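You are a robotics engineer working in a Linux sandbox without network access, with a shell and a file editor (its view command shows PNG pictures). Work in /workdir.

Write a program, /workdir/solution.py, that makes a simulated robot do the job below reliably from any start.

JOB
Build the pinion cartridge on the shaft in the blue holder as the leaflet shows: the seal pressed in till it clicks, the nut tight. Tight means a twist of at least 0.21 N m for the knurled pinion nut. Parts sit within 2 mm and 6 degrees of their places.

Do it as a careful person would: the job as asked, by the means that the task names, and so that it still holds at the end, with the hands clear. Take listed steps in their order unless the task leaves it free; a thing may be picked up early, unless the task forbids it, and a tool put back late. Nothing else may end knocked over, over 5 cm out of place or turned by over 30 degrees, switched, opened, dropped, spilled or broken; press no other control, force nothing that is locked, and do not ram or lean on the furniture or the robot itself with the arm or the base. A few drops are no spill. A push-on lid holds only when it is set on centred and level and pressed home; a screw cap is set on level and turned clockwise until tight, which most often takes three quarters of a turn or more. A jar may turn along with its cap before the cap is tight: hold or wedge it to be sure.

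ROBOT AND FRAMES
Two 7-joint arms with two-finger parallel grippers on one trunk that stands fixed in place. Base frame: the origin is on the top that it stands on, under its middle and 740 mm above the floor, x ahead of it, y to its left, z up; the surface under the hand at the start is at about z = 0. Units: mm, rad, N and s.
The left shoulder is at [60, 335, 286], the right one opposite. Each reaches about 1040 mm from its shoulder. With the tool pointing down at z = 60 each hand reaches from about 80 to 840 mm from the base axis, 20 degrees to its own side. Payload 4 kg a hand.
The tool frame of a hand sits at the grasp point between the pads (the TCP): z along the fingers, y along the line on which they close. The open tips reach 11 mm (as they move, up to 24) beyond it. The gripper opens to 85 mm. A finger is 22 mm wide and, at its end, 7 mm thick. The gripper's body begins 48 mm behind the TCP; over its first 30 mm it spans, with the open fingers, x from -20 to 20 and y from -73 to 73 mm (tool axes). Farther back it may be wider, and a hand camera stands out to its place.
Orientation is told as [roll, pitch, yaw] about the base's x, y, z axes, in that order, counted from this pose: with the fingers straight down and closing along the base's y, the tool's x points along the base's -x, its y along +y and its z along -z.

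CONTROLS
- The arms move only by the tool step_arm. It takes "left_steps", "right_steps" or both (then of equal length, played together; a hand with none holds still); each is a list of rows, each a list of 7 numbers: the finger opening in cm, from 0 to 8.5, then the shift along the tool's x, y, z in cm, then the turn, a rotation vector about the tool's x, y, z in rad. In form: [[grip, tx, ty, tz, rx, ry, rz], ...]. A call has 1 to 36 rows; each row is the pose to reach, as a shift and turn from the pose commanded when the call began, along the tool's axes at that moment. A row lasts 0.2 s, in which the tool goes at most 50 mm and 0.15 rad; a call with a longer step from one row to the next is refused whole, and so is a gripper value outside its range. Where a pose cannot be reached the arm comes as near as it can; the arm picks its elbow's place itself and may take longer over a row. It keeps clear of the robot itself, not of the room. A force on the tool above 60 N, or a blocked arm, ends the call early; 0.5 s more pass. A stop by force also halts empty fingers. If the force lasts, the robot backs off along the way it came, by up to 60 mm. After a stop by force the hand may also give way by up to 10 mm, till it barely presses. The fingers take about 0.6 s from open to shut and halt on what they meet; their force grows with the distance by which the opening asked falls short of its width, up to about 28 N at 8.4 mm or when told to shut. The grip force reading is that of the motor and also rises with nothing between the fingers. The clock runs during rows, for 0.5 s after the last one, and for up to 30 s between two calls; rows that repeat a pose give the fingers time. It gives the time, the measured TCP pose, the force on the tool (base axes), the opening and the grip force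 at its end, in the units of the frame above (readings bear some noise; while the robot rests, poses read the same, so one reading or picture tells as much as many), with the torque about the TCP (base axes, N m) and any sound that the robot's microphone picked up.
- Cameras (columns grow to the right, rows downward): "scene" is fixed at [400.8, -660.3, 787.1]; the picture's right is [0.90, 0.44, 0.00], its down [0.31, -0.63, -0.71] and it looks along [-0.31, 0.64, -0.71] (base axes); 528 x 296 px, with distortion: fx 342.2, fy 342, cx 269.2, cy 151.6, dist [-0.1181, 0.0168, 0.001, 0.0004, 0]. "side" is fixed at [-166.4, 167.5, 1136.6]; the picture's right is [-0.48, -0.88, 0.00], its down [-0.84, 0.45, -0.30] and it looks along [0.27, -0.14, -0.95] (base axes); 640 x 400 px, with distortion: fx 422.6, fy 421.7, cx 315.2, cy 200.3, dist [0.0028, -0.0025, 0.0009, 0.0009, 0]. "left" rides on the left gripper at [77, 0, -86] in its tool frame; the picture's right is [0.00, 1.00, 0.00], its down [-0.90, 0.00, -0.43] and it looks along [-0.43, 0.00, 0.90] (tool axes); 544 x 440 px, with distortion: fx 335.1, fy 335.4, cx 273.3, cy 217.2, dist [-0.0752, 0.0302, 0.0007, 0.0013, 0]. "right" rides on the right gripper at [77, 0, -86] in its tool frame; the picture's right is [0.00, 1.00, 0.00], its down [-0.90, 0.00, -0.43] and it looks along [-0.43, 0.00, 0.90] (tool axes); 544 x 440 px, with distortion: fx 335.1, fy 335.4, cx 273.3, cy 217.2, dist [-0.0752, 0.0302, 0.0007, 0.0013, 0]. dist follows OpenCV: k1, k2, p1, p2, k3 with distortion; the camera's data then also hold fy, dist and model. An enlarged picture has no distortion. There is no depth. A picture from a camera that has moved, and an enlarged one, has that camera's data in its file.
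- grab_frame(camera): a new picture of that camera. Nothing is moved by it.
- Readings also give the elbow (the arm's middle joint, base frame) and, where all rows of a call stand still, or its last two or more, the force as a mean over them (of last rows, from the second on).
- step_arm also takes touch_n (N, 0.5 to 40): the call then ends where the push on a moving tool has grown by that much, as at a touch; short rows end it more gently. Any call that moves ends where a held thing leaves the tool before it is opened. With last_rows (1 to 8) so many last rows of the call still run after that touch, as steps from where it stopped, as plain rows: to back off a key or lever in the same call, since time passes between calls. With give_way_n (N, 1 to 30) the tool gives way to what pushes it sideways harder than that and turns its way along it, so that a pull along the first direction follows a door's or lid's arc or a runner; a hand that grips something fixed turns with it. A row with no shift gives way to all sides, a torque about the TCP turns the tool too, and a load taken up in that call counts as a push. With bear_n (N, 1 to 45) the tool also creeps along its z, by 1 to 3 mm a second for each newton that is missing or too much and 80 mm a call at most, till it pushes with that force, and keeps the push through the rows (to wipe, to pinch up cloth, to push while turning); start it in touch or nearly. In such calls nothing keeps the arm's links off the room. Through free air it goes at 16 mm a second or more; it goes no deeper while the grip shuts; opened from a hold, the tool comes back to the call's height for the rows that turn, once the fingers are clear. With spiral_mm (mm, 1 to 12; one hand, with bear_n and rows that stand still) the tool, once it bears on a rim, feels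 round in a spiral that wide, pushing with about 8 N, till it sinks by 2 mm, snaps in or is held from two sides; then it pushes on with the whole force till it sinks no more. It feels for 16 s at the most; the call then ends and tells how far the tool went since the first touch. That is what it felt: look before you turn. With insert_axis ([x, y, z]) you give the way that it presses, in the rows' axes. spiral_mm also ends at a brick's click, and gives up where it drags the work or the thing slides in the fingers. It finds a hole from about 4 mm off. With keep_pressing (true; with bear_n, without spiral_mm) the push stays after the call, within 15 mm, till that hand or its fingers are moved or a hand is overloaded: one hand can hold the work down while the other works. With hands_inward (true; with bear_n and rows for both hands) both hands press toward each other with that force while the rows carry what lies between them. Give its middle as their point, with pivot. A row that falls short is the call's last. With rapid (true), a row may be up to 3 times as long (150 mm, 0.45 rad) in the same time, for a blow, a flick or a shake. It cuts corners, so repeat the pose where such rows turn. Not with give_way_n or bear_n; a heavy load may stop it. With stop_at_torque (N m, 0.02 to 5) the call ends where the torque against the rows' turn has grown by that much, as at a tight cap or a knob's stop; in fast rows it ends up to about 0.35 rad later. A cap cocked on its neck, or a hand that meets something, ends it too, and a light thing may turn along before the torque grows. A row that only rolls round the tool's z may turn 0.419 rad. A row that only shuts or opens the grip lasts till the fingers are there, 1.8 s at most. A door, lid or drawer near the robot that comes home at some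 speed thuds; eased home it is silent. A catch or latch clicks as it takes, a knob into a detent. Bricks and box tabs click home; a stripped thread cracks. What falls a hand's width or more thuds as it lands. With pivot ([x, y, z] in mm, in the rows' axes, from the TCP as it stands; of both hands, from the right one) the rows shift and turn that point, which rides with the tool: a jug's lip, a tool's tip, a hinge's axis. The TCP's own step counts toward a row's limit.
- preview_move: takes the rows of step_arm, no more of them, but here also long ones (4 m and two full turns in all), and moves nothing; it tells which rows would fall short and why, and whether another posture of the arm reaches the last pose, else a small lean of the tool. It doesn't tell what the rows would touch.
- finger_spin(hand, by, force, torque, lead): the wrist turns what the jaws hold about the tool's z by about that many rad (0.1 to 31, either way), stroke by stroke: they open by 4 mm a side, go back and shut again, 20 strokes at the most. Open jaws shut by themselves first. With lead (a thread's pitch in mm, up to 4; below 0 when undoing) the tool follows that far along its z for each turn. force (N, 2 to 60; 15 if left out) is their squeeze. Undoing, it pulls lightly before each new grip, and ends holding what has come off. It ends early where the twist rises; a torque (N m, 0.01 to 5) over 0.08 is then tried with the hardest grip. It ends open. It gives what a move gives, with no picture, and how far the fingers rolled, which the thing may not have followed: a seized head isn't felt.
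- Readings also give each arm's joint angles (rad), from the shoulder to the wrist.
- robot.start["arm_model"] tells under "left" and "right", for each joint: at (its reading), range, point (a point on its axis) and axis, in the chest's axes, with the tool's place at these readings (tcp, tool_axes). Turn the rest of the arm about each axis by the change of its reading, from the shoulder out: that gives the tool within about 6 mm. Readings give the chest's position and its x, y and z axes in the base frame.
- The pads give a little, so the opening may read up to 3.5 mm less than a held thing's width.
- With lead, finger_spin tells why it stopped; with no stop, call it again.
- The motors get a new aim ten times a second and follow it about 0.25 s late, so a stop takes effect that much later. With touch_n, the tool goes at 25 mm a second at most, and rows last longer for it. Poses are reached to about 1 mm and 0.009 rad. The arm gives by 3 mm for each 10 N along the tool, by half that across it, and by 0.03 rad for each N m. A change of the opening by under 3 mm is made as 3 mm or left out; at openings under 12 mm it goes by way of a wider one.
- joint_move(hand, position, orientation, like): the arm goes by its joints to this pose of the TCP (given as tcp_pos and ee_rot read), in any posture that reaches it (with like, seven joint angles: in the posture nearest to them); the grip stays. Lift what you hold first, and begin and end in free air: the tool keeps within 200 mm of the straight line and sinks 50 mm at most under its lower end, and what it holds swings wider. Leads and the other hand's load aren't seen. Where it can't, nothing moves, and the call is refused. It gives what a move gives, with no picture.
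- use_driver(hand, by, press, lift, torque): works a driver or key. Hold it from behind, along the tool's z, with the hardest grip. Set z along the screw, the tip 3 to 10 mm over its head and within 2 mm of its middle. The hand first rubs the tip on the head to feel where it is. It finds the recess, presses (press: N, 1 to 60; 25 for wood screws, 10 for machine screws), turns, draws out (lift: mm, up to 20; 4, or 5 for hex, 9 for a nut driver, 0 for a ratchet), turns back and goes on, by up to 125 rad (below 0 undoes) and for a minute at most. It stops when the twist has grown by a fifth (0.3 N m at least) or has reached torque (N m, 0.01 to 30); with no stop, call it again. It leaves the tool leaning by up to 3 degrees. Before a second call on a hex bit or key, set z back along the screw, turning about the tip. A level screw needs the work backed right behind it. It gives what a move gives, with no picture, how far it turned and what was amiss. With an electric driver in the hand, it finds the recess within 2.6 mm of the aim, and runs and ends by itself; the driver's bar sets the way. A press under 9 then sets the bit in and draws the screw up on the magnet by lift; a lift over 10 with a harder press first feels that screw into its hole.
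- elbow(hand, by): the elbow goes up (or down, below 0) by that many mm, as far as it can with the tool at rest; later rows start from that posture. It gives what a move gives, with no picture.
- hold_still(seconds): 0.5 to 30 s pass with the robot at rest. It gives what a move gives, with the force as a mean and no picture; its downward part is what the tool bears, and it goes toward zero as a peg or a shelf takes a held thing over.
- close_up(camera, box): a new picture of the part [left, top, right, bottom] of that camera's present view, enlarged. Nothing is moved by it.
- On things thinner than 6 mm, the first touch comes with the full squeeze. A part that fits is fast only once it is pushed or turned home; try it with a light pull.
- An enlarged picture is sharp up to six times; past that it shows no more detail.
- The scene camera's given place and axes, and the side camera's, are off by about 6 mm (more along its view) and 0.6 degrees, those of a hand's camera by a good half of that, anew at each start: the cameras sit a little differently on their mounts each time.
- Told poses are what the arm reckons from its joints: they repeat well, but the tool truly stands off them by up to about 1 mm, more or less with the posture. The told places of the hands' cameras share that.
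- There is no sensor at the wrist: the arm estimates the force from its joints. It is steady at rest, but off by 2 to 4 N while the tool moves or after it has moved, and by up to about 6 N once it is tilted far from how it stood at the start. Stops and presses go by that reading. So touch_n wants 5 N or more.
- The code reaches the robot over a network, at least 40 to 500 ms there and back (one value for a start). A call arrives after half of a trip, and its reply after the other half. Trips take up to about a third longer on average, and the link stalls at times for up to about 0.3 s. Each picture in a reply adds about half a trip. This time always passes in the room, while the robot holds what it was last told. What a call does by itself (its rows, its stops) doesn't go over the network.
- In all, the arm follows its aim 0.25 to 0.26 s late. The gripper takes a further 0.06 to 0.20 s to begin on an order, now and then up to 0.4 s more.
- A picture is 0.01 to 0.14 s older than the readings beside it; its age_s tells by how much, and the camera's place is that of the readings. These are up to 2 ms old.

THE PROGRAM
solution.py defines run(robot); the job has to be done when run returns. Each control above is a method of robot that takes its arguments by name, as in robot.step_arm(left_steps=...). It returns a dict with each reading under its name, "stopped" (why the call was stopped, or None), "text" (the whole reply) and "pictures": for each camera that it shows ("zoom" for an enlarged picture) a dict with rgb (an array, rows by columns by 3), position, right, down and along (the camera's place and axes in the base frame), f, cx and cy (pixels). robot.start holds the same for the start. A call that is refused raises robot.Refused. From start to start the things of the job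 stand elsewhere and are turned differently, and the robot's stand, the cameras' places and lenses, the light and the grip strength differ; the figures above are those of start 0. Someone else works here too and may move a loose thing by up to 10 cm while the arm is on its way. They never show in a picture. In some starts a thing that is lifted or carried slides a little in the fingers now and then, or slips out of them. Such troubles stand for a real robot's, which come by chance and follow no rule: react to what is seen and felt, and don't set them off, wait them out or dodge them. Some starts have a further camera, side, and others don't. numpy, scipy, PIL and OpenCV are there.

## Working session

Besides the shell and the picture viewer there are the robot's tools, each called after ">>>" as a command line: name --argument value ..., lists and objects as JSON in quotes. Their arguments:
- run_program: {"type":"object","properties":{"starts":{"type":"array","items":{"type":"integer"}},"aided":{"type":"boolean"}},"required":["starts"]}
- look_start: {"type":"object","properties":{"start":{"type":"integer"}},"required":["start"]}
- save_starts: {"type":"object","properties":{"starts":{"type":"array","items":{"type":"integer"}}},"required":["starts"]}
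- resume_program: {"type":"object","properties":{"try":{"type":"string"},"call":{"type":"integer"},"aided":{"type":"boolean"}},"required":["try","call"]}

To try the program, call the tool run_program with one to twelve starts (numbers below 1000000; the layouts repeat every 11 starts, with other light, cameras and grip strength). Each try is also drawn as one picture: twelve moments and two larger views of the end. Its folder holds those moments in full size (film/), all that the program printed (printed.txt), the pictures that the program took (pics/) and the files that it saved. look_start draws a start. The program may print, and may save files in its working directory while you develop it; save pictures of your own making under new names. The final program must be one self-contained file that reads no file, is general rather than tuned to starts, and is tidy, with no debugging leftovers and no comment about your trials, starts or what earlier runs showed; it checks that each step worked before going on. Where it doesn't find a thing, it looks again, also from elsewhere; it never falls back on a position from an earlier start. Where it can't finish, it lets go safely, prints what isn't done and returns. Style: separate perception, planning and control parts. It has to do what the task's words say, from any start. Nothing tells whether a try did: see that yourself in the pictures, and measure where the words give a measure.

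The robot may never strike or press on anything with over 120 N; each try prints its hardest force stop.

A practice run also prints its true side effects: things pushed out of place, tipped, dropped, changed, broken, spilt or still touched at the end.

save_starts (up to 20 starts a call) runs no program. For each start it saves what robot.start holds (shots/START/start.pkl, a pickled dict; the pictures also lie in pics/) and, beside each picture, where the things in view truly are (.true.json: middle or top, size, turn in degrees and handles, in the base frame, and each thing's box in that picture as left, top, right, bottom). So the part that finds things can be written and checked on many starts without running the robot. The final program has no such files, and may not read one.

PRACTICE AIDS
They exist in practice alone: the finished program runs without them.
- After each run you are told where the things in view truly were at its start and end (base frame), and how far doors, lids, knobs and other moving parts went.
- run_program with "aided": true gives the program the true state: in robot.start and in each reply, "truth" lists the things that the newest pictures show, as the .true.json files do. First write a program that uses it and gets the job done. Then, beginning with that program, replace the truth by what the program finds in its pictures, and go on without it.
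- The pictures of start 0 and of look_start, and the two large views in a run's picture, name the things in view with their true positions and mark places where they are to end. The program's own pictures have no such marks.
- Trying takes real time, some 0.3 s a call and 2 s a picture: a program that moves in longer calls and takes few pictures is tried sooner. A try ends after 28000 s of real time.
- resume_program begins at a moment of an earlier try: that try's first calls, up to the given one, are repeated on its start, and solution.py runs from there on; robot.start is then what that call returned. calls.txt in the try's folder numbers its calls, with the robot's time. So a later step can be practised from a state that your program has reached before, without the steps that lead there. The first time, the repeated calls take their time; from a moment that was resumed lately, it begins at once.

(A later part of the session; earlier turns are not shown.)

```bash
cd /workdir && cat src/scout.py src/vision.py
```

```text
from control import *
from vision import *
from tactics import *


class Scout:
    """Takes the hands, and with them the cameras, to where they are needed."""

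    def __init__(self, robot, planner, arms, bench, tactics):
        self.robot, self.planner, self.arms, self.bench, self.tactics = robot, planner, arms, bench, tactics
        self.mounts = {}

    def go(self, arm, postures):
        """Take the arm to the first of these postures, after moving the other one out of the way of all."""
        idle = self.arms[HANDS[arm.hand == 'left']]
        way = np.linspace(self.planner.posture[arm.hand], postures[0], 5)
        for rest in self.planner.rests(idle.hand, np.vstack([way[1:], postures]))[:4]:
            with suppress(Trouble):
                idle.travel(rest)
                break
        arm.travel(postures[0])

    def take(self, stances, opening=None):
        """Go to the start of the best stance to which there is a way; returns its arm and the stance."""
        for _ in range(min(len(stances), 5)):
            stance = min(stances, key=self.planner.effort)
            arm = self.arms[stance.hand]
            try:
                arm.grip(arm.opening if opening is None else opening)
                self.go(arm, stance.postures)
                return arm, stance
            except Dropped:
                raise
            except Trouble:
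                log('take failed', sys.exc_info()[1], stance.postures[0])  # dbg
                self.planner.missed.append(stance.postures[0])
        raise Trouble('no arm can get there')

    def reach(self, stances, opening):
        """Like take, for an empty hand, whose camera is calibrated first if need be."""
        if stances and stances[0].hand not in self.mounts:
            self.calibrate(stances[0].hand)
        return self.take(stances, opening)

    def look(self, arm, point=None, radius=None):
        """A picture from the resting hand; enlarged about a point if one is given."""
        arm.call('hold_still', seconds=0.5)
        return self.picture(arm, point, radius)

    def picture(self, arm, point=None, radius=None):
        pose = camera_pose(arm.tcp, arm.axes, self.mounts.get(arm.hand, np.zeros(6)))
        if point is None:
            return View(self.robot.grab_frame(camera=arm.hand)['pictures'][arm.hand], pose)
        whole = View(self.robot.start['pictures'][arm.hand], pose)
        size = np.array(whole.rgb.shape[1::-1])
        half = size / 2 * np.clip(2 * radius * whole.scale(point) / size[1], 1 / 6, 0.99)
        middle = np.clip(whole.project(point), half, size - half)
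        box = [int(round(v)) for v in (*(middle - half), *(middle + half))]
        return View(self.robot.close_up(camera=arm.hand, box=box)['pictures']['zoom'], pose)

    def outlooks(self, hand):
        """Random postures from which the hand's camera looks down on the bench, with the camera's poses."""
        planner, kin, count = self.planner, self.planner.arms[hand], 1500
        draw = planner.random.uniform
        tcp = draw((*planner.room[0], 235), (*planner.room[1], 310), (count, 3))
        axes = rot(draw(-np.pi, np.pi, (count, 1)) * UP) @ TOOL_DOWN @ rot(draw(0.15, 0.7, (count, 1)) * [0, 1, 0])
        reach = np.linalg.norm(tcp - kin.hand * axes[:, :, 2] - kin.shoulder, axis=1)
        q = kin.seeds(tcp, axes, *np.zeros((2, count)))[(reach > 250) & (reach < 710)]
        q = q[kin.slack(q) > 0.15]
        q = q[planner.gap(hand, q, hand_balls(85), np.vstack([planner.things, planner.tower]), table=True) > 30]
        _, _, tcp, axes = kin.forward(q)
        return q, tcp + axes @ CAMERA_PLACE, axes @ CAMERA_AXES

    def chances(self, eyes, cameras, spots, hand=None):
        """The chance that a thing at each spot is made out from each camera pose; with hand, past the robot too."""
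        rays = spots - eyes[:, None]
        x, y, z = np.moveaxis(rays @ cameras, -1, 0)
        framed = (np.abs(x) < 0.72 * z) & (y > -0.56 * z) & ((y < 0.08 * z) | (y < 0.42 * z) & (np.abs(x) < 0.22 * z))
        chance = framed * np.interp(-unit(rays)[..., 2], np.cos(np.radians([48, 38, 24])), [0, 0.5, 0.92])
        if hand:
            idle = HANDS[hand == 'left']
            bodies = np.vstack([self.planner.body(idle, self.planner.posture[idle]), MAST_BALLS])
            posts = np.vstack([self.planner.fixed_posts, self.planner.tower])
            for eye, row in zip(eyes, chance):
                line = eye + np.linspace(0.1, 0.97, 12)[:, None] * (spots[row > 0] - eye)[:, None]
                row[row > 0] *= np.minimum(post_gap(line, posts).min((1, 2)), ball_gap(line, bodies).min((1, 2))) > 15
        return chance

    def next_outlook(self, spots, weights):
        """Move one of the cameras to where it stands to find the most for the way; returns its arm."""
        planner, options = self.planner, []
        for hand in HANDS:
            q, eyes, cameras = self.outlooks(hand)
            way = 1.5 + planner.travel(q, planner.posture[hand])
            best = np.argsort(-(self.chances(eyes, cameras, spots) @ weights) / way)[:40]
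            gains = self.chances(eyes[best], cameras[best], spots, hand) @ weights / way[best]
            options += [(gain, hand, posture) for gain, posture in zip(gains, q[best])]
        for _, hand, posture in sorted(options, key=lambda option: -option[0])[:10]:
            with suppress(Trouble):
                self.arms[hand].grip(85)
                self.go(self.arms[hand], posture[None])
                return self.arms[hand]
        raise Trouble('there is no place to look from')

    def scan(self, arm, view, parts):
        """Take a close look at whatever in the view may be one of these parts, and note where they lie."""
        bench, tried = self.bench, []
        for near in candidates(view, parts):
            known = tried + list(bench.places.values())
            if any(np.hypot(*(near - foot)[:2]) < 22 for foot in known) or not bench.may_hold_part(near):
                continue
            tried.append(near)
            part, foot, score = recognise(self.picture(arm, near + 15 * UP, 48), near)
            if score > (0.85 if part in bench.places else 0.52) and part not in bench.fitted:
                fallen = part in bench.first_places and foot[2] < part.shelf / 2
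                bench.note(part, view.level(foot, 0.0 if fallen else part.shelf))
            if all(part in bench.places for part in parts):
                return

    def search(self, parts, views=12):
        """Look over the bench, from one place after another, till the holder and these parts are found."""
        bench = self.bench
        spots = np.mgrid[-150:520:30, -900:901:30, 10:11].reshape(3, -1).T.astype(float)
        spots = spots[post_gap(spots, self.planner.fixed_posts).min(1) > 15]
        unseen = np.ones(len(spots))
        for _ in range(views):
            missing = [part for part in parts if part not in bench.places]
            if bench.tip is not None and not missing:
                return
            weights = unseen * bench.likelihood(spots, missing)
            wanted = weights > 0.02 * weights.max()
            arm = self.next_outlook(spots[wanted], weights[wanted])
            view = self.look(arm)
            holder = find_holder(view) if bench.tip is None else None
            log('survey', arm.hand, view.eye, holder)  # dbg
            if holder:
                bench.note_holder(*holder)
            self.scan(arm, view, missing)
            unseen *= 1 - self.chances(view.eye[None], view.axes[None], spots, arm.hand)[0]

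    def calibrate(self, hand):
        """Learn how the hand's camera sits, from several views of the shaft's tip, if that is within its reach."""
        stances = self.tactics.round_tip(hand)
        if not stances:
            return
        arm, stance = self.take(stances, 85)
        tip, shots = self.bench.tip, []
        for k, (tcp, axes) in enumerate(zip(stance.points, stance.turns)):
            arm.move(tcp, axes)
            if k == 2:
                continue
            view = self.look(arm, tip, 18 if shots else 30)
            seen = locate(view, TIP_RINGS, tip, 8 if shots else 16, (-5, 0, 5), rise=10)
            log('calib', seen.foot, seen.match)  # dbg
            if seen.match > 0.7:
                tip = seen.foot
                shots.append((arm.tcp, arm.axes, (seen.foot - view.eye) @ view.axes))
        mount, tip, agreeing = fit_mount(shots) if shots else (None, None, 0)
        log('calibrated', hand, len(shots), mount, tip, agreeing)  # dbg
        if agreeing < 5:
            raise Trouble("the shaft's tip did not show clearly")
        self.mounts[hand] = mount
        self.bench.tip = np.append(tip[:2], SHAFT_TOP)
        self.bench.update()
import cv2
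from copy import copy
from scipy.optimize import least_squares
from scipy.ndimage import gaussian_filter1d
from parts import *
from plan import *

CAMERA_AXES = rot([0, -CAMERA_PITCH, 0]) @ np.array([[0., -1., 0.], [1., 0., 0.], [0., 0., 1.]])


def camera_pose(tcp, axes, mount):
    """Place and axes (right, down, along) of a hand's camera; mount holds its small shift and turn in the tool."""
    return tcp + axes @ (CAMERA_PLACE + mount[:3]), axes @ rot(mount[3:]) @ CAMERA_AXES


def fit_mount(shots):
    """The camera's mount, the shaft's tip and how many shots agree, from (tcp, axes, seen) shots of the tip."""
    def misses(x):
        rows = []
        for tcp, axes, seen in shots:
            eye, camera = camera_pose(tcp, axes, x[:6])
            rows.append(((x[6:] - eye) @ camera - seen) / [0.2, 0.2, 0.5])
        return np.concatenate(rows + [x[:3] / 4, x[3:6] / 0.006, [(x[8] - SHAFT_TOP) / 0.2]])
    eye, camera = camera_pose(*shots[0][:2], np.zeros(6))
    found = least_squares(misses, [0] * 6 + list(eye + camera @ shots[0][2]), x_scale='jac')
    worst = np.abs(found.fun[:-7]).reshape(-1, 3).max(1)
    if worst.max() > 2.5 and len(shots) > 3:
        return fit_mount([shot for shot, miss in zip(shots, worst) if miss < worst.max()])
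    return found.x[:6], found.x[6:], len(shots)


def circle(count):
    angles = (np.arange(count) + 0.5) * 2 * np.pi / count
    return np.stack([np.cos(angles), np.sin(angles), np.zeros(count)], 1)


def tilted(tilt):
    return rot([tilt[0], tilt[1], 0])


@dataclass
class Sighting:
    """A turned part as fitted to a picture: the middle of its foot, its tilt and how well its edges match."""
    foot: np.ndarray
    tilt: np.ndarray
    match: float
    ring_match: np.ndarray

    @property
    def score(self):
        """Like match, but low as soon as one of the edges is missing."""
        return (self.match + self.ring_match.min()) / 2


class View:
    """A picture together with the pose of its camera in the base frame."""

    def __init__(self, picture, pose=None):
        self.lens = {key: picture.get(key) for key in ('f', 'fy', 'cx', 'cy', 'dist')}
        self.eye, self.axes = pose or (np.array(picture['position'], float),
                                       np.column_stack([picture[key] for key in ('right', 'down', 'along')]))
        self.rgb = np.asarray(picture['rgb'], np.float32)
        # The square root evens out the contrast of dark and bright parts.
        self.tone = np.sqrt((self.rgb + 6) / (np.percentile(self.rgb, 75) + 6)).astype(np.float32)

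    def unsquashed(self, middle, squash):
        """The view in which a thing squashed about its middle has its own shape again."""
        view = copy(self)
        view.eye, view.axes = middle + np.linalg.solve(squash, self.eye - middle), squash.T @ self.axes
        return view

    def project(self, points):
        x, y, z = np.moveaxis((points - self.eye) @ self.axes, -1, 0)
        z = np.maximum(z, 0.4 * np.hypot(x, y) + 1e-6)
        x, y, lens = x / z, y / z, self.lens
        if lens['dist'] is not None:
            k1, k2, p1, p2, k3 = lens['dist']
            rr = x * x + y * y
            radial = 1 + rr * (k1 + rr * (k2 + rr * k3))
            x, y = (x * radial + 2 * p1 * x * y + p2 * (rr + 2 * x * x),
                    y * radial + p1 * (rr + 2 * y * y) + 2 * p2 * x * y)
        return np.stack([lens['f'] * x + lens['cx'], (lens['fy'] or lens['f']) * y + lens['cy']], -1)

    def level(self, point, height):
        """Where the line of sight through a point has this height; a thing's direction is surer than its distance."""
        return self.eye + (point - self.eye) * (self.eye[2] - height) / (self.eye[2] - point[2])

    def inside(self, pixels, border=2):
        return ((pixels >= border) & (pixels < np.array(self.rgb.shape[1::-1]) - 1 - border)).all(-1)

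    def scale(self, point):
        """Pixels to the mm at this point."""
        return self.lens['f'] / max((point - self.eye) @ self.axes[:, 2], 1.0)

    @staticmethod
    def sample(image, pixels):
        pixels = pixels.astype(np.float32)
        flat = pixels.reshape(-1, pixels.shape[-2], 2)
        values = cv2.remap(image, flat, None, cv2.INTER_LINEAR, borderMode=cv2.BORDER_REPLICATE)
        return values.reshape(pixels.shape[:-1] + image.shape[2:])

    def plan(self, middle, half, pitch, image):
        """The picture laid onto a level square about middle; rows run along y, columns along x."""
        steps = np.arange(-round(half / pitch), round(half / pitch) + 1) * pitch
        pixels = self.project(middle + np.stack([*np.meshgrid(steps, steps), np.zeros((len(steps),) * 2)], -1))
        blur = 0.45 * max(self.scale(middle) * pitch, 1.2)
        return self.sample(cv2.GaussianBlur(image, (0, 0), blur), pixels), self.inside(pixels), steps


class RingSearch:
    """Scores every place on a level square by how well a part's circular edges fit the picture there."""

    def __init__(self, view, middle, half, pitch):
        self.view, self.middle, self.pitch, self.cache = view, middle, pitch, {}
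        plan, seen, self.steps = view.plan(middle, half, pitch, view.tone)
        gx, gy = (cv2.Sobel(plan, cv2.CV_32F, dx, 1 - dx) / 8 for dx in (1, 0))
        xx, yy, xy = (gx * gx).mean(2), (gy * gy).mean(2), (gx * gy).mean(2)
        weight = cv2.erode(seen.astype(np.float32), None) / (xx + yy + 0.02 ** 2)
        self.fields = (xx - yy) * weight, 2 * xy * weight

    def ring(self, radius):
        key = round(radius / self.pitch, 1)
        if key not in self.cache:
            y, x = np.mgrid[(slice(-int(key) - 2, int(key) + 3),) * 2]
            band = np.maximum(1 - np.abs(np.hypot(x, y) - key), 0)
            angle = 2 * np.arctan2(y, x)
            self.cache[key] = sum(
                cv2.filter2D(field, -1, (wave * band / band.sum()).astype(np.float32), borderType=cv2.BORDER_CONSTANT)
                for field, wave in zip(self.fields, (np.cos(angle), np.sin(angle))))
        return self.cache[key]

    def score(self, rings, height):
        """The score map for a part whose foot stands at this height."""
        eye, total = self.view.eye, 0
        nadir = (eye[:2] - self.middle[:2] - self.steps[0]) / self.pitch
        for radius, z in rings:
            grow = (eye[2] - self.middle[2]) / max(eye[2] - height - z, 20)
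            warp = np.column_stack([grow * np.eye(2), nadir * (1 - grow)])
            total = total + cv2.warpAffine(self.ring(radius * grow), warp, self.fields[0].shape,
                                           flags=cv2.INTER_LINEAR | cv2.WARP_INVERSE_MAP)
        return total / len(rings)

    def peaks(self, rings, height, count=1, within=np.inf):
        """The best places for the part's foot, each with its score."""
        score = self.score(rings, height)
        near = np.hypot(*np.meshgrid(self.steps, self.steps)) <= within
        rows, columns = np.nonzero((score >= cv2.dilate(score * near, np.ones((7, 7)))) & near)
        return [(score[rows[i], columns[i]], np.array([self.middle[0] + self.steps[columns[i]],
                                                       self.middle[1] + self.steps[rows[i]], height]))
                for i in np.argsort(-score[rows, columns])[:count]]


def fit_rings(view, rings, foot, tilt=(0, 0), rise=2.0, sway=0.001):
    """Refine a part's pose on its circular edges; rise (mm) and sway (rad) tell how far height and tilt are in doubt."""
    rings = np.asarray(rings, float)
    shape = rings[:, :1, None] * circle(72) + rings[:, 1:, None] * UP
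    pivot = rings[:, 1].mean() * UP
    scale = view.scale(foot + pivot)
    image = cv2.GaussianBlur(view.tone, (0, 0), 0.7 if scale < 3 else 1.0)
    first = np.array([*(foot + tilted(tilt) @ pivot), *tilt], float)
    state, prior = first.copy(), np.diag(1 / np.array([50, 50, rise, sway, sway]) ** 2)
    snug = max(0.2 * scale, 0.6)

    def pixels_at(s):
        return view.project((shape - pivot) @ tilted(s[3:]).T + s[:3])
    for window in snug * np.array([3.5, 2.5, 2, 1.5, 1.2, 1.2]):
        pixels = pixels_at(state)
        along = unit(np.roll(pixels, -1, 1) - np.roll(pixels, 1, 1) + 1e-9)
        normal = along[..., ::-1] * [1, -1]
        offsets = np.arange(-np.ceil(4 * window) - 2, np.ceil(4 * window) + 3) / 2
        lines = pixels[..., None, :] + offsets[:, None] * normal[..., None, :]
        sides = [view.sample(image, lines + side * along[..., None, :]) for side in (-1, 0, 1)]
        profile = sum(sides) / 3
        across = np.sqrt(((profile[..., 2:, :] - profile[..., :-2, :]) ** 2).mean(-1))
        skew = np.sqrt(((sides[2] - sides[0])[..., 1:-1, :] ** 2).mean(-1)) / 2
        before, here, after = across[..., :-2], across[..., 1:-1], across[..., 2:]
        crest = (here >= before) & (here > after) & (skew[..., 1:-1] < 0.5 * here)
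        shift = offsets[2:-2] + 0.25 * (before - after) / np.minimum(before - 2 * here + after, -1e-9)
        merit = crest * here ** 2 / (here ** 2 + 0.012 ** 2) * view.inside(pixels)[..., None]
        best = (merit * np.sqrt(here) / (1 + (shift / window) ** 4)).argmax(-1)[..., None]
        miss, merit = (np.take_along_axis(a, best, -1)[..., 0] for a in (shift, merit))
        miss = np.where(merit > 0, miss, 0)
        steps = np.diag([0.1, 0.1, 0.1, 0.002, 0.002])
        jac = np.stack([((pixels_at(state + s) - pixels) * normal).sum(-1).ravel() / s.sum() for s in steps], 1)
        weight = (merit / (1 + (miss / window) ** 2) ** 2).ravel() / (3 * snug ** 2)
        state += np.linalg.solve(jac.T * weight @ jac + prior, jac.T @ (weight * miss.ravel()) + prior @ (first - state))
    match = (merit * (np.abs(miss) < 1.5 * snug)).mean(1)
    return Sighting(state[:3] - tilted(state[3:]) @ pivot, state[3:], match.mean(), match)


def locate(view, rings, near, within, heights=(0,), **doubt):
    """The best fit of a part whose foot is within this distance of near, at one of these heights above it."""
    rings = np.asarray(rings, float)
    middle = near + rings[:, 1].max() * UP
    pitch = max(1 / view.scale(middle), 0.35, within / 150)
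    search = RingSearch(view, middle, within + 1.2 * rings[:, 0].max() + 0.5 * np.ptp(rings[:, 1]) + 3, pitch)
    peaks = [peak for height in heights for peak in search.peaks(rings, near[2] + height, 2, within + np.ptp(heights))]
    peaks.sort(key=lambda peak: -peak[0])
    fits = [fit_rings(view, rings, foot, **doubt) for _, foot in peaks[:3]]
    return max(fits, key=lambda fit: fit.match, default=Sighting(near, np.zeros(2), 0.0, np.zeros(len(rings))))


def sixfold_peak(score):
    """The angle, within a sixth of a turn, at which a score taken round a circle peaks, and its mean there."""
    folded = score.reshape(6, -1).mean(0)
    return (folded.argmax() + 0.5) * 2 * np.pi / len(score), folded.max()


def spline_phase(view, tip):
    """Where the shaft's splines point, from the bright ridges of their lead-ins."""
    radius, height = SPLINE_RIDGE
    points = np.append(tip[:2], height) + (radius + np.array([-0.5, 0, 0.5]))[:, None, None] * circle(720)
    tone = gaussian_filter1d(view.sample(view.tone, view.project(points)).mean((0, 2)), 2, mode='wrap')
    ridge = np.maximum(tone - np.maximum(np.roll(tone, 11), np.roll(tone, -11)), 0)
    return sixfold_peak(gaussian_filter1d(ridge / (ridge + 0.15), 3, mode='wrap'))


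def hole_phase(view, part, sighting):
    """Where a part's bolt holes lie, from their outlines."""
    radius, height, size = part.holes
    turn, image = tilted(sighting.tilt), cv2.GaussianBlur(view.tone, (0, 0), 1.0)
    middles = radius * circle(720)[:, None] + height * UP
    inner, outer = (view.sample(image, view.project((middles + r * circle(24)) @ turn.T + sighting.foot))
                    for r in (size - 0.35, size + 0.35))
    step = ((outer - inner) ** 2).mean(-1)
    return sixfold_peak((step / (step + 0.05 ** 2)).mean(1))


def shares(rgb):
    return np.moveaxis(rgb / (rgb.mean(-1, keepdims=True) + 12), -1, 0)


def tint_of(rgb):
    red, green, blue = shares(rgb)
    glare = np.interp(rgb.mean(-1), [150, 220], [0, 0.14])
    return np.select([green - np.maximum(red, blue) > 0.14, np.minimum(red, green) - blue > 0.3 - glare,
                      red - green > 0.27], ['green', 'brass', 'red'], 'grey')


def has_tints(view, part, sighting):
    """Whether the part's colours show where they should."""
    turn = tilted(sighting.tilt)
    return all((tint_of(view.sample(view.rgb, view.project((radius * circle(36) + z * UP) @ turn.T + sighting.foot)))
                == tint).mean() > 0.35 for radius, z, tint in part.tints)


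def lies_on(view, part, seat):
    """Whether the part shows level and centred with its foot at this point."""
    fit = locate(view, part.rings, seat, 1.5, rise=2.5, sway=0.01)
    log('on shaft', fit.score, fit.foot - seat)  # dbg
    off = fit.foot - seat
    return (fit.score - 0.06 * max(off[2] - 1, 0) > part.likeness and np.hypot(*off[:2]) < 2.2 and abs(off[2]) < 3.4
            and has_tints(view, part, fit))


def find_holder(view):
    """The middle and the turn of the blue square plate, if all of it shows."""
    plan, seen, steps = view.plan(view.eye * [1, 1, 0] + 8 * UP, 500, 1.5, view.rgb)
    white = np.percentile(view.rgb, 80, axis=(0, 1))     # the bench top shows the picture's colour cast
    red, green, blue = shares(plan * white.mean() / white)
    plate = ((blue - red > 0.4) & (blue - green > 0.27) & seen).astype(np.uint8)
    plate = cv2.morphologyEx(cv2.morphologyEx(plate, cv2.MORPH_OPEN, np.ones((3, 3))), cv2.MORPH_CLOSE, np.ones((5, 5)))
    for outline in cv2.findContours(plate, cv2.RETR_EXTERNAL, cv2.CHAIN_APPROX_NONE)[0]:
        middle, sides, angle = cv2.minAreaRect(outline)
        filled = cv2.contourArea(cv2.convexHull(outline)) / (np.prod(sides) + 1)
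        if np.abs(1.5 * np.array(sides) - HOLDER_SIDE).max() < 11 and filled > 0.8:
            return view.eye[:2] + steps[0] + 1.5 * np.array(middle), np.radians(angle)
    return None


def candidates(view, parts):
    """Places in a wide picture where one of these parts may lie, the likeliest first."""
    ahead = view.eye - view.axes[:, 2] * (view.eye[2] - 12) / view.axes[2, 2]
    search = RingSearch(view, ahead, 0.9 * view.eye[2], 1.0)
    peaks = [peak for part in parts for peak in search.peaks(part.rings, part.shelf, 3) if peak[0] > 0.42]
    return [foot for _, foot in sorted(peaks, key=lambda peak: -peak[0])]


def recognise(view, near):
    """Which part most likely lies about here in an enlarged picture, where its foot is, and how sure that is."""
    guesses = []
    for part in LEAFLET_ORDER:
        fit = locate(view, part.rings, np.append(near[:2], part.shelf), 12, list({0.0, -part.shelf}), rise=6)
        score = (fit.match - 0.008 * abs(fit.foot[2] - part.shelf) - 0.3 * (fit.ring_match.min() < 0.3)
                 - 0.3 * (not has_tints(view, part, fit)))
        if score > 0.45: log('recognise', near, part.name, score, fit.ring_match, fit.foot[2])  # dbg
        guesses.append((part, fit.foot, score))
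    return max(guesses, key=lambda guess: guess[2])
```

```bash
cd /workdir && cat src/control.py src/plan.py src/dbg.py
```

```text
from plan import *
from parts import *


TOUCH = 6.0


class Trouble(Exception):
    """A step did not work out; the caller may try it another way."""


class Refusal(Trouble):
    """The robot did not accept a call."""


class Dropped(Trouble):
    """The held part has left the fingers."""


class Arm:
    """Moves one hand in the base frame and keeps its latest readings."""

    def __init__(self, robot, planner, hand):
        self.robot, self.planner, self.hand = robot, planner, hand
        self.reading = robot.start
        self.aim, self.aim_axes = self.tcp, self.axes
        self.opening = min(self.width, 85.0)
        self.part = None
        self.lean = 0.0
        self.sounds = ''

    @property
    def tcp(self):
        return np.array(self.reading[self.hand + '_tcp_pos'], float)

    @property
    def axes(self):
        return from_rpy(self.reading[self.hand + '_ee_rot'])

    @property
    def width(self):
        return self.reading[self.hand + '_gripper_width']

    @property
    def force(self):
        return np.array(self.reading[self.hand + '_ft_force'], float)

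    def holds(self, part):
        """Whether something keeps the fingers from closing; a soft part lets them close, but not without force."""
        if part.soft:
            return self.reading[self.hand + '_grip_force'] > 0.9
        return self.width > part.width - part.squeeze + 4

    def call(self, control, **arguments):
        try:
            self.reading = getattr(self.robot, control)(**arguments)
        except self.robot.Refused as refusal:
            raise Refusal(f'{control} was refused: {refusal}') from None
        for hand in HANDS:
            self.planner.posture[hand] = np.array(self.reading[hand + '_joint angles'])
        self.sounds += self.reading.get('heard') or ''
        stopped = self.reading['stopped']
        if self.part and ('left the tool' in (stopped or '') or not self.holds(self.part)):
            self.aim, self.aim_axes = self.tcp, self.axes
            raise Dropped(f'the {self.part.name} slipped out of the fingers')
        return stopped

    def rows(self, poses):
        back = self.aim_axes.T
        return [[float(v) for v in (self.opening / 10, *(back @ (tcp - self.aim) / 10), *rotvec(back @ axes))]
                for tcp, axes in poses]

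    def follow(self, poses, **options):
        """Run through the poses, one a row; returns why it stopped early, or None."""
        stopped = self.call('step_arm', **{self.hand + '_steps': self.rows(poses)}, **options)
        if stopped or 'bear_n' in options or np.linalg.norm(self.tcp - poses[-1][0]) > 3:
            line = poses[-1][0] - self.aim
            line = unit(line) if np.linalg.norm(line) > 0.5 else UP
            reached = self.aim + line * (line @ (self.tcp - self.aim))
            self.aim = reached if np.linalg.norm(reached - self.tcp) < 1.5 else self.tcp
            if np.linalg.norm(rotvec(self.aim_axes.T @ self.axes)) > 0.015:
                self.aim_axes = self.axes
        else:
            self.aim, self.aim_axes = poses[-1]
        return stopped

    def line(self, tcp, axes=None, speed=150.0, spin=0.6, eased=False):
        """Poses along the straight line to a pose, at speed mm/s and spin rad/s; eased, they start and end softly."""
        turn = np.zeros(3) if axes is None else rotvec(axes @ self.aim_axes.T)
        count = max(np.linalg.norm(tcp - self.aim) / speed, np.linalg.norm(turn) / spin) / 0.2
        shares = np.linspace(0, 1, int(np.clip(np.ceil(1.5 * count + 3 if eased else count), 1, 36)) + 1)[1:]
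        return [(self.aim + (tcp - self.aim) * share, rot(turn * share) @ self.aim_axes)
                for share in (shares ** 2 * (3 - 2 * shares) if eased else shares)]

    def move(self, tcp, axes=None, speed=150.0, spin=0.6):
        """A straight move through free air."""
        stopped = self.follow(self.line(tcp, axes, speed, spin, eased=self.part is not None))
        if stopped or np.linalg.norm(self.tcp - tcp) > 6:
            raise Trouble(f'the {self.hand} hand did not get to its aim: {stopped}')

    def rise(self, height, speed=120.0):
        """Go straight up to this height, or as far as the arm can."""
        for _ in range(3):
            poses = self.line(np.append(self.aim[:2], height), speed=speed, eased=self.part is not None)
            if height < self.aim[2] + 1 or not self.follow(poses):
                return

    def feel(self, tcp, speed=12.0):
        """Go slowly toward a point; returns whether something was touched on the way."""
        return self.follow(self.line(tcp, speed=speed), touch_n=TOUCH) is not None

    def wind(self, height, size):
        """Feel down to this height in small circles, so that a close fit finds its way before it catches."""
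        shares, top = np.linspace(0, 1, 37)[1:], self.aim
        radii = size * np.minimum(1, 9 * np.minimum(shares, 1 - shares))
        shifts = np.stack([radii * np.cos(9 * np.pi * shares), radii * np.sin(9 * np.pi * shares), shares * (height - top[2])], 1)
        self.follow([(top + shift, self.aim_axes) for shift in shifts], touch_n=TOUCH)

    def bear(self, force, poses=None):
        """Push straight down with this force, while standing still or running through the poses."""
        self.follow(poses or [(self.aim, self.aim_axes)] * 8, bear_n=force, insert_axis=(-UP @ self.aim_axes).tolist())

    def arc(self, centre, angles):
        """Poses turned by these angles about the upright through centre."""
        return [(centre + turn @ (self.aim - centre), turn @ self.aim_axes) for turn in rot(np.outer(angles, UP))]

    def stirring(self, centre, size, turn=0.0):
        """Poses that circle by up to size mm and rock about the upright through centre, and turn on by turn rad."""
        shares = np.linspace(0, 1, 17)[1:]
        angles = 2 * np.pi * shares
        shifts = size * np.sin(angles / 2)[:, None] * np.stack([np.cos(2 * angles), np.sin(2 * angles), 0 * angles], 1)
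        poses = self.arc(centre, 0.13 * size * np.sin(angles) + turn * shares)
        return [(tcp + shift, axes) for (tcp, axes), shift in zip(poses, shifts)]

    def grip(self, opening):
        if abs(opening - self.opening) > 0.5:
            self.opening = float(np.clip(opening, 0, 85))
            self.follow([(self.aim, self.aim_axes)] * 2)

    def grasp(self, part, lean):
        """Close the fingers on a part, and check that they have it."""
        self.grip(part.width - part.squeeze)
        if not (self.holds(part) and (part.soft or -4 < self.width - part.width < 1.5)):
            raise Trouble(f'the fingers closed to {self.width:.0f} mm, which is not its width')
        self.part, self.lean = part, lean

    def release(self):
        """Open the fingers just clear of the held part."""
        part, self.part = self.part, None
        self.grip(part.opening)

    def spin(self, angle, torque):
        """Turn a nut on with the wrist; returns how far the fingers rolled and whether the torque was reached."""
        stopped = self.call('finger_spin', hand=self.hand, by=angle, force=20, torque=torque, lead=NUT_PITCH) or ''
        self.aim, self.aim_axes, self.opening = self.tcp, self.axes, self.width
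        return abs(self.reading['fingers rolled']), 'twist' in stopped

    def glide(self, posture):
        """Take the tool in rows along the path that it has when the joints go straight to this posture."""
        start = self.planner.posture[self.hand]
        path = np.linspace(start, posture, int(np.abs(posture - start).sum() / 0.045) + 2)
        poses = list(zip(*self.planner.arms[self.hand].forward(path)[2:]))
        for first in range(0, len(poses), 36):
            if self.follow(poses[first:first + 36]) or np.linalg.norm(self.tcp - poses[:first + 36][-1][0]) > 6:
                raise Trouble(f'the {self.hand} arm fell short on its way')

    def swing(self, posture):
        """Go by the joints to this posture; close by the robot's own body, where that is refused, go in rows."""
        _, _, tcp, axes = self.planner.arms[self.hand].forward(posture)
        try:
            stopped = self.call('joint_move', hand=self.hand, position=tcp[0].tolist(),
                                orientation=to_rpy(axes[0]).tolist(), like=posture.tolist())
        except Refusal:
            if (posture * self.planner.posture[self.hand])[1::4].min() < 0.03:
                raise
            return self.glide(posture)
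        self.aim, self.aim_axes = (self.tcp, self.axes) if stopped else (tcp[0], axes[0])
        if stopped or np.linalg.norm(self.tcp - tcp[0]) > 6:
            raise Trouble(f'the {self.hand} arm was stopped on its way: {stopped}')

    def travel(self, posture):
        """Find a clear way to the posture and take it."""
        planner = self.planner
        if np.abs(posture - planner.posture[self.hand]).max() < 0.004:
            return
        shape = hand_balls(self.width, self.part and (self.part.radius, max(self.part.hold, 0)))
        legs = planner.route(self.hand, posture, shape, np.vstack([planner.things, planner.tower]))
        if legs is None:
            raise Trouble(f'no clear way for the {self.hand} arm')
        for leg in legs:
            self.swing(leg)
from dataclasses import dataclass, replace
from scipy.sparse.csgraph import dijkstra
from kin import *

# Balls (x, y, z, radius) in the tool frame that enclose the wrist, the gripper's body and its cameras.
HAND_BALLS = np.array([
    (0, 0, -310, 52), (0, 0, -265, 46), (0, 0, -220, 45), (0, 0, -175, 45), (0, 0, -135, 42),
    (0, 0, -105, 38), (0, 0, -72, 24), (64, -30, -148, 24), (64, 0, -148, 26), (64, 30, -148, 24),
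    (85, 0, -97, 21), (58, 0, -112, 14), (-40, 0, -100, 30)], float)
# The trunk as upright posts (x, y, radius, bottom, top) and its leaning mast as balls.
TRUNK_POSTS = np.array([(0, 0, 52, 0, 65), (0, 0, 34, 0, 104), (44, 0, 30, 76, 104), (-42, 0, 30, 76, 104),
                        (-85, 0, 38, 76, 120)], float)
MAST_BALLS = np.vstack([np.linspace((0, 0, 110, 27), (-161, 0, 715, 30), 20), (-114, 0, 818, 95)])
CAMERA_PLACE = np.array([77., 0., -86.])
CAMERA_PITCH = np.radians(25.5)
PAD_HALF_WIDTH = 11.0
NO_POSTS = np.zeros((0, 5))


def tip_reach(opening):
    """How far the finger tips stand out beyond the TCP at this opening."""
    return np.interp(opening, [20, 30, 40, 50, 60, 70, 85], [24.1, 23.6, 22.5, 21.0, 19.0, 16.2, 11.0])


def hand_balls(opening, load=None):
    """The hand with its fingers at this opening, and a load (radius, depth below the tips) if any."""
    half, tip = opening / 2, tip_reach(opening)
    finger = np.array([(0, 26 + half / 2, -62, 24), (0, half + 13, tip - 46, 19)] + [
        (x, half + y, tip - z, r) for x, y, z, r in
        ((-5, 5, 20, 9), (5, 5, 20, 9), (-6.5, 3.5, 6, 6), (6.5, 3.5, 6, 6))])
    balls = [HAND_BALLS, finger, finger * [1, -1, 1, 1]]
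    if load is not None:
        radius, depth = load
        balls.append([((radius - 8) * np.cos(a), (radius - 8) * np.sin(a), tip + depth - 6, 10)
                      for a in np.arange(10) * np.pi / 5])
    return np.vstack(balls)


def parked(roll):
    """Postures with the hand well above the bench, facing all ways."""
    shapes = ((0.15, 1.65, 1.34), (-0.1, 1.45, 1.79), (0.35, 1.3, 1.49), (-0.15, 0.9, 1.9), (0.15, 0.4, 0.5))
    return np.array([(turn, a, 0, b, 0, c, np.clip(roll, -2.6, 2.6))
                     for turn in np.radians(np.arange(-160, 161, 20)) for a, b, c in shapes])


def post_gap(points, posts):
    """Distance of points (..., 3) from each upright post."""
    across = np.hypot(points[..., None, 0] - posts[:, 0], points[..., None, 1] - posts[:, 1]) - posts[:, 2]
    along = np.maximum(posts[:, 3] - points[..., None, 2], points[..., None, 2] - posts[:, 4])
    return np.hypot(np.maximum(across, 0), np.maximum(along, 0)) + np.minimum(np.maximum(across, along), 0)


def ball_gap(points, balls):
    square = (points ** 2).sum(-1)[..., None] - 2 * points @ balls[:, :3].T + (balls[:, :3] ** 2).sum(1)
    return np.sqrt(np.maximum(square, 0)) - balls[:, 3]


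@dataclass
class Stance:
    """A way for one hand to do something: the tool's place and axes and the arm's posture at each waypoint."""
    hand: str
    yaw: float
    lean: float
    points: np.ndarray
    turns: np.ndarray
    postures: np.ndarray
    cost: float


class Planner:
    """Chooses postures and joint paths that keep clear of the robot, the work and the room."""

    def __init__(self, start):
        self.arms = {h: Kinematics(start['arm_model'][h], start['chest position']) for h in HANDS}
        self.posture = {h: np.array(start[h + '_joint angles']) for h in HANDS}
        self.fixed_posts = np.vstack([TRUNK_POSTS] + [(*k.shoulder[:2], 59, 0, 290) for k in self.arms.values()])
        self.random = np.random.default_rng(0)
        self.things = NO_POSTS
        self.tower = NO_POSTS
        self.whim = 0.0          # weight of chance in the choice of stances, raised to try a step another way
        self.missed = []         # postures to which no way was found
        self.floor = 140.0
        self.strip = np.array([0., 300.])
        self.room = np.array([[-60., -450.], [480., 450.]])
        for hand in HANDS:
            centres, radii = self.balls(hand, self.posture[hand], hand_balls(85))
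            self.allow(centres[0, :, :2] - radii[:, None] - 30)
            self.allow(centres[0, :, :2] + radii[:, None] + 30)

    def allow(self, points):
        """Widen the floor area within which the arms may move."""
        points = np.vstack([self.room, points])
        self.room = np.array([points.min(0), points.max(0)])

    def balls(self, hand, q, shape):
        places, _, tcp, axes = self.arms[hand].forward(q)
        share = np.linspace(0, 1, 7)[:, None]
        upper = places[:, 1, None] + share * (places[:, 3] - places[:, 1])[:, None]
        fore = places[:, 3, None] + share[1:-1] * (places[:, 5] - places[:, 3])[:, None]
        tool = tcp[:, None] + shape[:, :3] @ axes.transpose(0, 2, 1)
        radii = np.concatenate([[56, 52, 47, 47, 47, 47, 56, 50, 45, 45, 45, 48], shape[:, 3]])
        return np.concatenate([upper, fore, tool], 1), radii

    def body(self, hand, q):
        centres, radii = self.balls(hand, q, hand_balls(85))
        return np.column_stack([centres.reshape(-1, 3), np.tile(radii, len(centres))])

    def gap(self, hand, q, shape, posts, others=None, table=False):
        """Least clearance of each posture; others are further balls, such as the other arm."""
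        centres, radii = self.balls(hand, q, shape)
        other = self.arms[HANDS[hand == 'left']]
        balls = np.vstack([MAST_BALLS, (*other.shoulder, 58)] + ([] if others is None else [others]))
        gaps = np.minimum(ball_gap(centres, balls).min(-1), (self.room[1] - centres[..., :2]).min(-1))
        gaps = np.minimum(gaps, (centres[..., :2] - self.room[0]).min(-1))
        # The leaflet's stand may rise beyond the parts, on either side of the bench.
        beyond = np.maximum(centres[..., 0] - self.strip[1], self.strip[0] - centres[..., 0])
        gaps = np.minimum(gaps, np.maximum(0.45 * centres[..., 2] - 0.89 * beyond, centres[..., 2] - 270))
        low = slice(7, None)
        gaps[:, low] = np.minimum(gaps[:, low], post_gap(centres[:, low], np.vstack([self.fixed_posts, posts])).min(-1))
        own = np.linalg.norm(centres[:, 12:, None] - centres[:, None, :5], axis=-1) - radii[:5]
        gaps[:, 12:] = np.minimum(gaps[:, 12:], own.min(-1))
        if table:
            gaps = np.minimum(gaps, centres[..., 2] - self.floor)
        return (gaps - radii).min(1)

    def sees(self, eyes, targets, posts):
        """Whether the lines from the eyes to the targets pass the robot's fixed parts and these posts."""
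        line = eyes[:, None] + np.linspace(0, 1, 25)[:, None] * (targets - eyes)[:, None]
        return np.minimum(post_gap(line, np.vstack([self.fixed_posts, posts])).min((1, 2)),
                          ball_gap(line, MAST_BALLS).min((1, 2)))

    def stances(self, hand, yaws, leans, waypoints, shape, posts, penalty=None):
        """Workable stances, cheapest first; waypoints(axes, leans) gives the TCP's places and the tool's axes."""
        kin = self.arms[hand]
        yaws, leans = (a.ravel() for a in np.meshgrid(yaws, leans))
        axes = rot(yaws[:, None] * UP) @ TOOL_DOWN @ rot(leans[:, None] * [0, 1, 0])
        points, turns = waypoints(axes[:, None], leans[:, None])
        turns = np.broadcast_to(turns, points.shape + (3,))
        extra = self.whim * self.random.random(len(yaws)) + (0 if penalty is None else penalty(leans))
        pick, swivel, wrist = (a.ravel() for a in np.meshgrid(
            np.arange(len(yaws)), np.radians([0, -20, 20, -45, 45]), [0, 1]))
        reach = np.linalg.norm(points - kin.hand * turns[..., 2] - kin.shoulder, axis=-1)
        within = ((reach > 235) & (reach < kin.upper + kin.fore + 5)).all(1)[pick]
        if not within.any():
            return []
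        pick, swivel = pick[within], swivel[within]
        q = kin.seeds(points[pick, 0], turns[pick, 0], swivel, wrist[within])
        keep = kin.slack(q) > -0.03
        pick, q, cost = pick[keep], q[keep, None], (extra[pick] + 1.2 * np.abs(swivel))[keep]
        gap = np.full(len(pick), np.inf)
        for k in range(points.shape[1]):
            if not len(pick):
                return []
            step, miss = kin.solve(q[:, -1], points[pick, k], turns[pick, k], 6)
            gap = np.minimum(gap, self.gap(hand, step, shape, posts))
            keep = (miss < 0.5) & (kin.slack(step) > 0.03) & (step[:, 3] > 0.25) & (gap > 2)
            q = np.concatenate([q, step[:, None]], 1)[keep]
            pick, cost, gap = pick[keep], cost[keep], gap[keep]
        q = q[:, 1:]
        cost = (cost + 8 * np.maximum(0.25 - kin.slack(q).min(1), 0) + 4 * np.maximum(0.7 - q[:, :, 3].min(1), 0)
                + 3 * np.maximum(1 - gap / 20, 0) ** 2 + 2 * np.maximum(0.25 - np.abs(q[:, :, 1::4]).min((1, 2)), 0)
                + 0.7 * (q[:, 0, 5] < 0))
        return [Stance(hand, yaws[pick[i]], leans[pick[i]], points[pick[i]], turns[pick[i]], q[i], cost[i])
                for i in np.argsort(cost)]

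    @staticmethod
    def travel(a, b):
        change = np.abs(np.asarray(a) - b)
        return 0.3 * change.max(-1) + 0.15 * change.sum(-1)

    def misses(self, stance):
        return sum(np.abs(stance.postures[0] - posture).max() < 0.2 for posture in self.missed)

    def effort(self, stance):
        """The stance's own cost together with that of the way to it."""
        return stance.cost + 0.35 * self.travel(stance.postures[0], self.posture[stance.hand]) + 6 * self.misses(stance)

    def route(self, hand, goal, shape, posts):
        """Postures whose straight joins lead clear from the present posture to the goal, or None."""
        kin, start = self.arms[hand], self.posture[hand]
        idle = HANDS[hand == 'left']
        others = self.body(idle, self.posture[idle])

        def gap(q):
            return self.gap(hand, q, shape, posts, others, table=True)
        ends = np.array([start, goal])
        end_gaps = gap(ends)

        def passes(a, b, margin):
            line = np.linspace(a, b, int(np.abs(a - b).max() / 0.04) + 2)
            away = np.abs(line[:, None] - ends).max(-1)
            return (gap(line) >= np.minimum(margin, (end_gaps - 3 + 60 * away).min(1))).all()
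        _, _, tcp, axes = kin.forward(ends)
        raised = np.vstack([kin.solve(ends, tcp + rise * UP, axes, 6)[0] for rise in (50, 110, 200)])
        for margin, count in ((25, 0), (25, 150), (12, 500)):
            drawn = start + self.random.random((count, 1)) * (goal - start)
            drawn += self.random.normal(0, 1, (count, 7)) * self.random.uniform(0.1, 0.7, (count, 1))
            nodes = np.vstack([raised, drawn, parked(ends[:, 6].mean())[:count]])
            nodes = np.vstack([ends, nodes[(kin.slack(nodes) > 0.06) & (nodes[:, 3] > 0.25) & (gap(nodes) > margin)]])
            lengths, checked = self.travel(nodes[:, None], nodes) + 0.2, set()
            for _ in range(400):
                total, before = dijkstra(lengths, indices=0, return_predecessors=True)
                if np.isinf(total[1]):
                    break
                chain = [1]
                while chain[0]:
                    chain.insert(0, before[chain[0]])
                for a, b in zip(chain, chain[1:]):
                    if (a, b) not in checked and not passes(nodes[a], nodes[b], margin):
                        lengths[a, b] = lengths[b, a] = np.inf
                        break
                    checked.add((a, b))
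                else:
                    return self.split(hand, nodes[chain])
        return None

    def split(self, hand, nodes):
        """Cut the joins until the tool stays near the straight line between the ends of each."""
        legs = []
        for a, b in zip(nodes, nodes[1:]):
            tcp = self.arms[hand].forward(np.linspace(a, b, 11))[2]
            bulge = np.linalg.norm(tcp - np.linspace(tcp[0], tcp[-1], 11), axis=1).max()
            direct = bulge < 140 and tcp[:, 2].min() > min(tcp[0, 2], tcp[-1, 2]) - 30
            legs += [b] if direct else self.split(hand, [a, (a + b) / 2, b])
        return legs

    def rests(self, hand, busy):
        """Resting postures of a hand that leave room for the other arm's postures, best first."""
        others = self.body(HANDS[hand == 'left'], busy)
        now = self.posture[hand]
        q = np.vstack([now, parked(now[6])])
        centres, radii = self.balls(hand, q, hand_balls(85))
        apart = (ball_gap(centres[:, 2:], others).min(-1) - radii[2:]).min(1)
        clear = self.gap(hand, q, hand_balls(85), np.vstack([self.things, self.tower]), table=True)
        clear[0] = np.inf
        inward = np.maximum(1 - centres[:, -1, 1] / self.arms[hand].shoulder[1], 0)
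        cost = self.travel(q, now) + 6 * np.maximum(1 - apart / 110, 0) ** 2
        cost[1:] += 0.5 + inward[1:] + (centres[1:, -1, 2] > 800)
        return [q[i] for i in np.argsort(cost) if apart[i] > 12 and clear[i] > 20]
import pickle
import time
import re
import os
import sys
from control import *
LOG = open('log.txt', 'a', buffering=1)
RESUME = None
NAMES = dict(zip(LEAFLET_ORDER, ['brass depth shim', 'large bearing cone', 'large bearing cup', 'black spacer sleeve', 'red bearing cage', 'small bearing cup', 'small bearing cone', 'black oil slinger', 'green oil seal', 'splined drive flange', 'pinion washer', 'knurled pinion nut']))


def log(*a):
    print(*[np.round(x, 3 if x.size == 6 else 2).tolist() if isinstance(x, np.ndarray) else (round(float(x), 3) if isinstance(x, (float, np.floating)) else x) for x in a], file=LOG)


def caller_tag():
    f, names, part = sys._getframe(2), [], None
    while f:
        if f.f_code.co_name not in ('picture', 'look'):
            names.append(f.f_code.co_name)
        if part is None and f.f_code.co_name != 'scan' and isinstance(f.f_locals.get('part'), Part):
            part = f.f_locals['part']
        f = f.f_back
    return names[0] + (' ' + part.name if part else '')


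class Spy:
    """Logs every call."""
    def __init__(self, robot):
        self.r, self.start, self.Refused, self.truth, self.n, self.last = robot, robot.start, robot.Refused, {}, 0, robot.start
        self.note(robot.start)

    def note(self, r):
        for t in r.get('truth') or []:
            self.truth[t['name']] = t

    def __getattr__(self, name):
        def f(**k):
            self.n += 1
            try:
                r = getattr(self.r, name)(**k)
            except self.Refused as e:
                log(self.n, name, 'REFUSED', e)
                raise
            self.note(r)
            if 'left_tcp_pos' in r:
                self.last = r
                h = k.get('hand') or ('left' if 'left_steps' in k else 'right')
                o = {a: b for a, b in k.items() if not a.endswith('_steps') and a not in ('hand', 'position', 'orientation', 'like')}
                snd = [l for l in r['text'].split('\n') if not re.match(r'(left|right|time_s|chest|truth)', l)]
                log('  ', self.n, name, h, o or '', 't', r['time_s'], r[h + '_tcp_pos'], r[h + '_ee_rot'], 'F', r[h + '_ft_force'], 'w', r[h + '_gripper_width'], r[h + '_grip_force'], ' | '.join(snd)[:400])
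            else:
                tag = caller_tag()
                for cam, p in r.get('pictures', {}).items():
                    p = dict(p, tag=tag, camera=k['camera'], truth=r.get('truth'), reading={a: b for a, b in self.last.items() if a.startswith(('left', 'right', 'time'))})
                    p['rgb'] = None
                    pickle.dump(p, open(f'v{self.n:03d}.pkl', 'wb'))
                    t = [t for t in r.get('truth') or [] for q, n in NAMES.items() if n == t['name'] and tag.endswith(' ' + q.name)]
                    log('  ', self.n, name, k, tag)
                    if t:
                        log('    truth', self.n, [t[0][a] for a in ('centre', 'yaw', 'tilt', 'foot_top_z')])
            return r
        return f


def spy(robot):
    if RESUME:
        ck = pickle.load(open(RESUME, 'rb'))
        robot.start = {**ck['start'], **{k: v for k, v in robot.start.items() if k != 'pictures'}}
    return Spy(robot)


def checkpoint(job, robot, steps):
    b = job.bench
    named = lambda d: {p.name: f for p, f in d.items()}
    k = 16 - len(steps)
    pickle.dump(dict(n=robot.n, left=len(steps) - 1, start=robot.start, tip=b.tip, mouth=b.mouth, phase=b.phase, hy=b.holder_yaw, places=named(b.places), first=named(b.first_places), last=named(b.last_places), fitted=[p.name for p in b.fitted], mounts=job.scout.mounts, room=job.planner.room, strip=job.planner.strip), open(f'ck_{k}.pk', 'wb'))
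    log('===== DONE', steps[0][0], 'ck', k, 'call', robot.n, 't', robot.last['time_s'], 'cpu', round(time.process_time()))


def resume(job, robot, steps):
    if not RESUME:
        return steps
    ck, b, pl = pickle.load(open(RESUME, 'rb')), job.bench, job.planner
    robot.n = ck['n']
    by = {p.name: p for p in LEAFLET_ORDER}
    b.tip, b.phase, b.holder_yaw = ck['tip'], ck['phase'], ck['hy']
    b.places, b.first_places, b.last_places = ({by[n]: f for n, f in ck[k].items()} for k in ('places', 'first', 'last'))
    b.mouth = ck.get('mouth', b.mouth)
    b.fitted = [by[n] for n in ck['fitted']]
    job.scout.mounts, pl.room, pl.strip, pl.floor = ck['mounts'], ck['room'], ck['strip'], 0
    b.update()
    return steps[-ck['left']:]


def nut_truth(job):
    r = job.scout.robot
    if not r.truth:
        return ''
    r.grab_frame(camera=min(job.arms.values(), key=lambda a: np.linalg.norm(a.tcp - job.bench.tip)).hand)
    return [r.truth[n][k] for n, k in ((NAMES[NUT], 'yaw'), (NAMES[NUT], 'foot_top_z'), ('pinion shaft', 'yaw'))]
```

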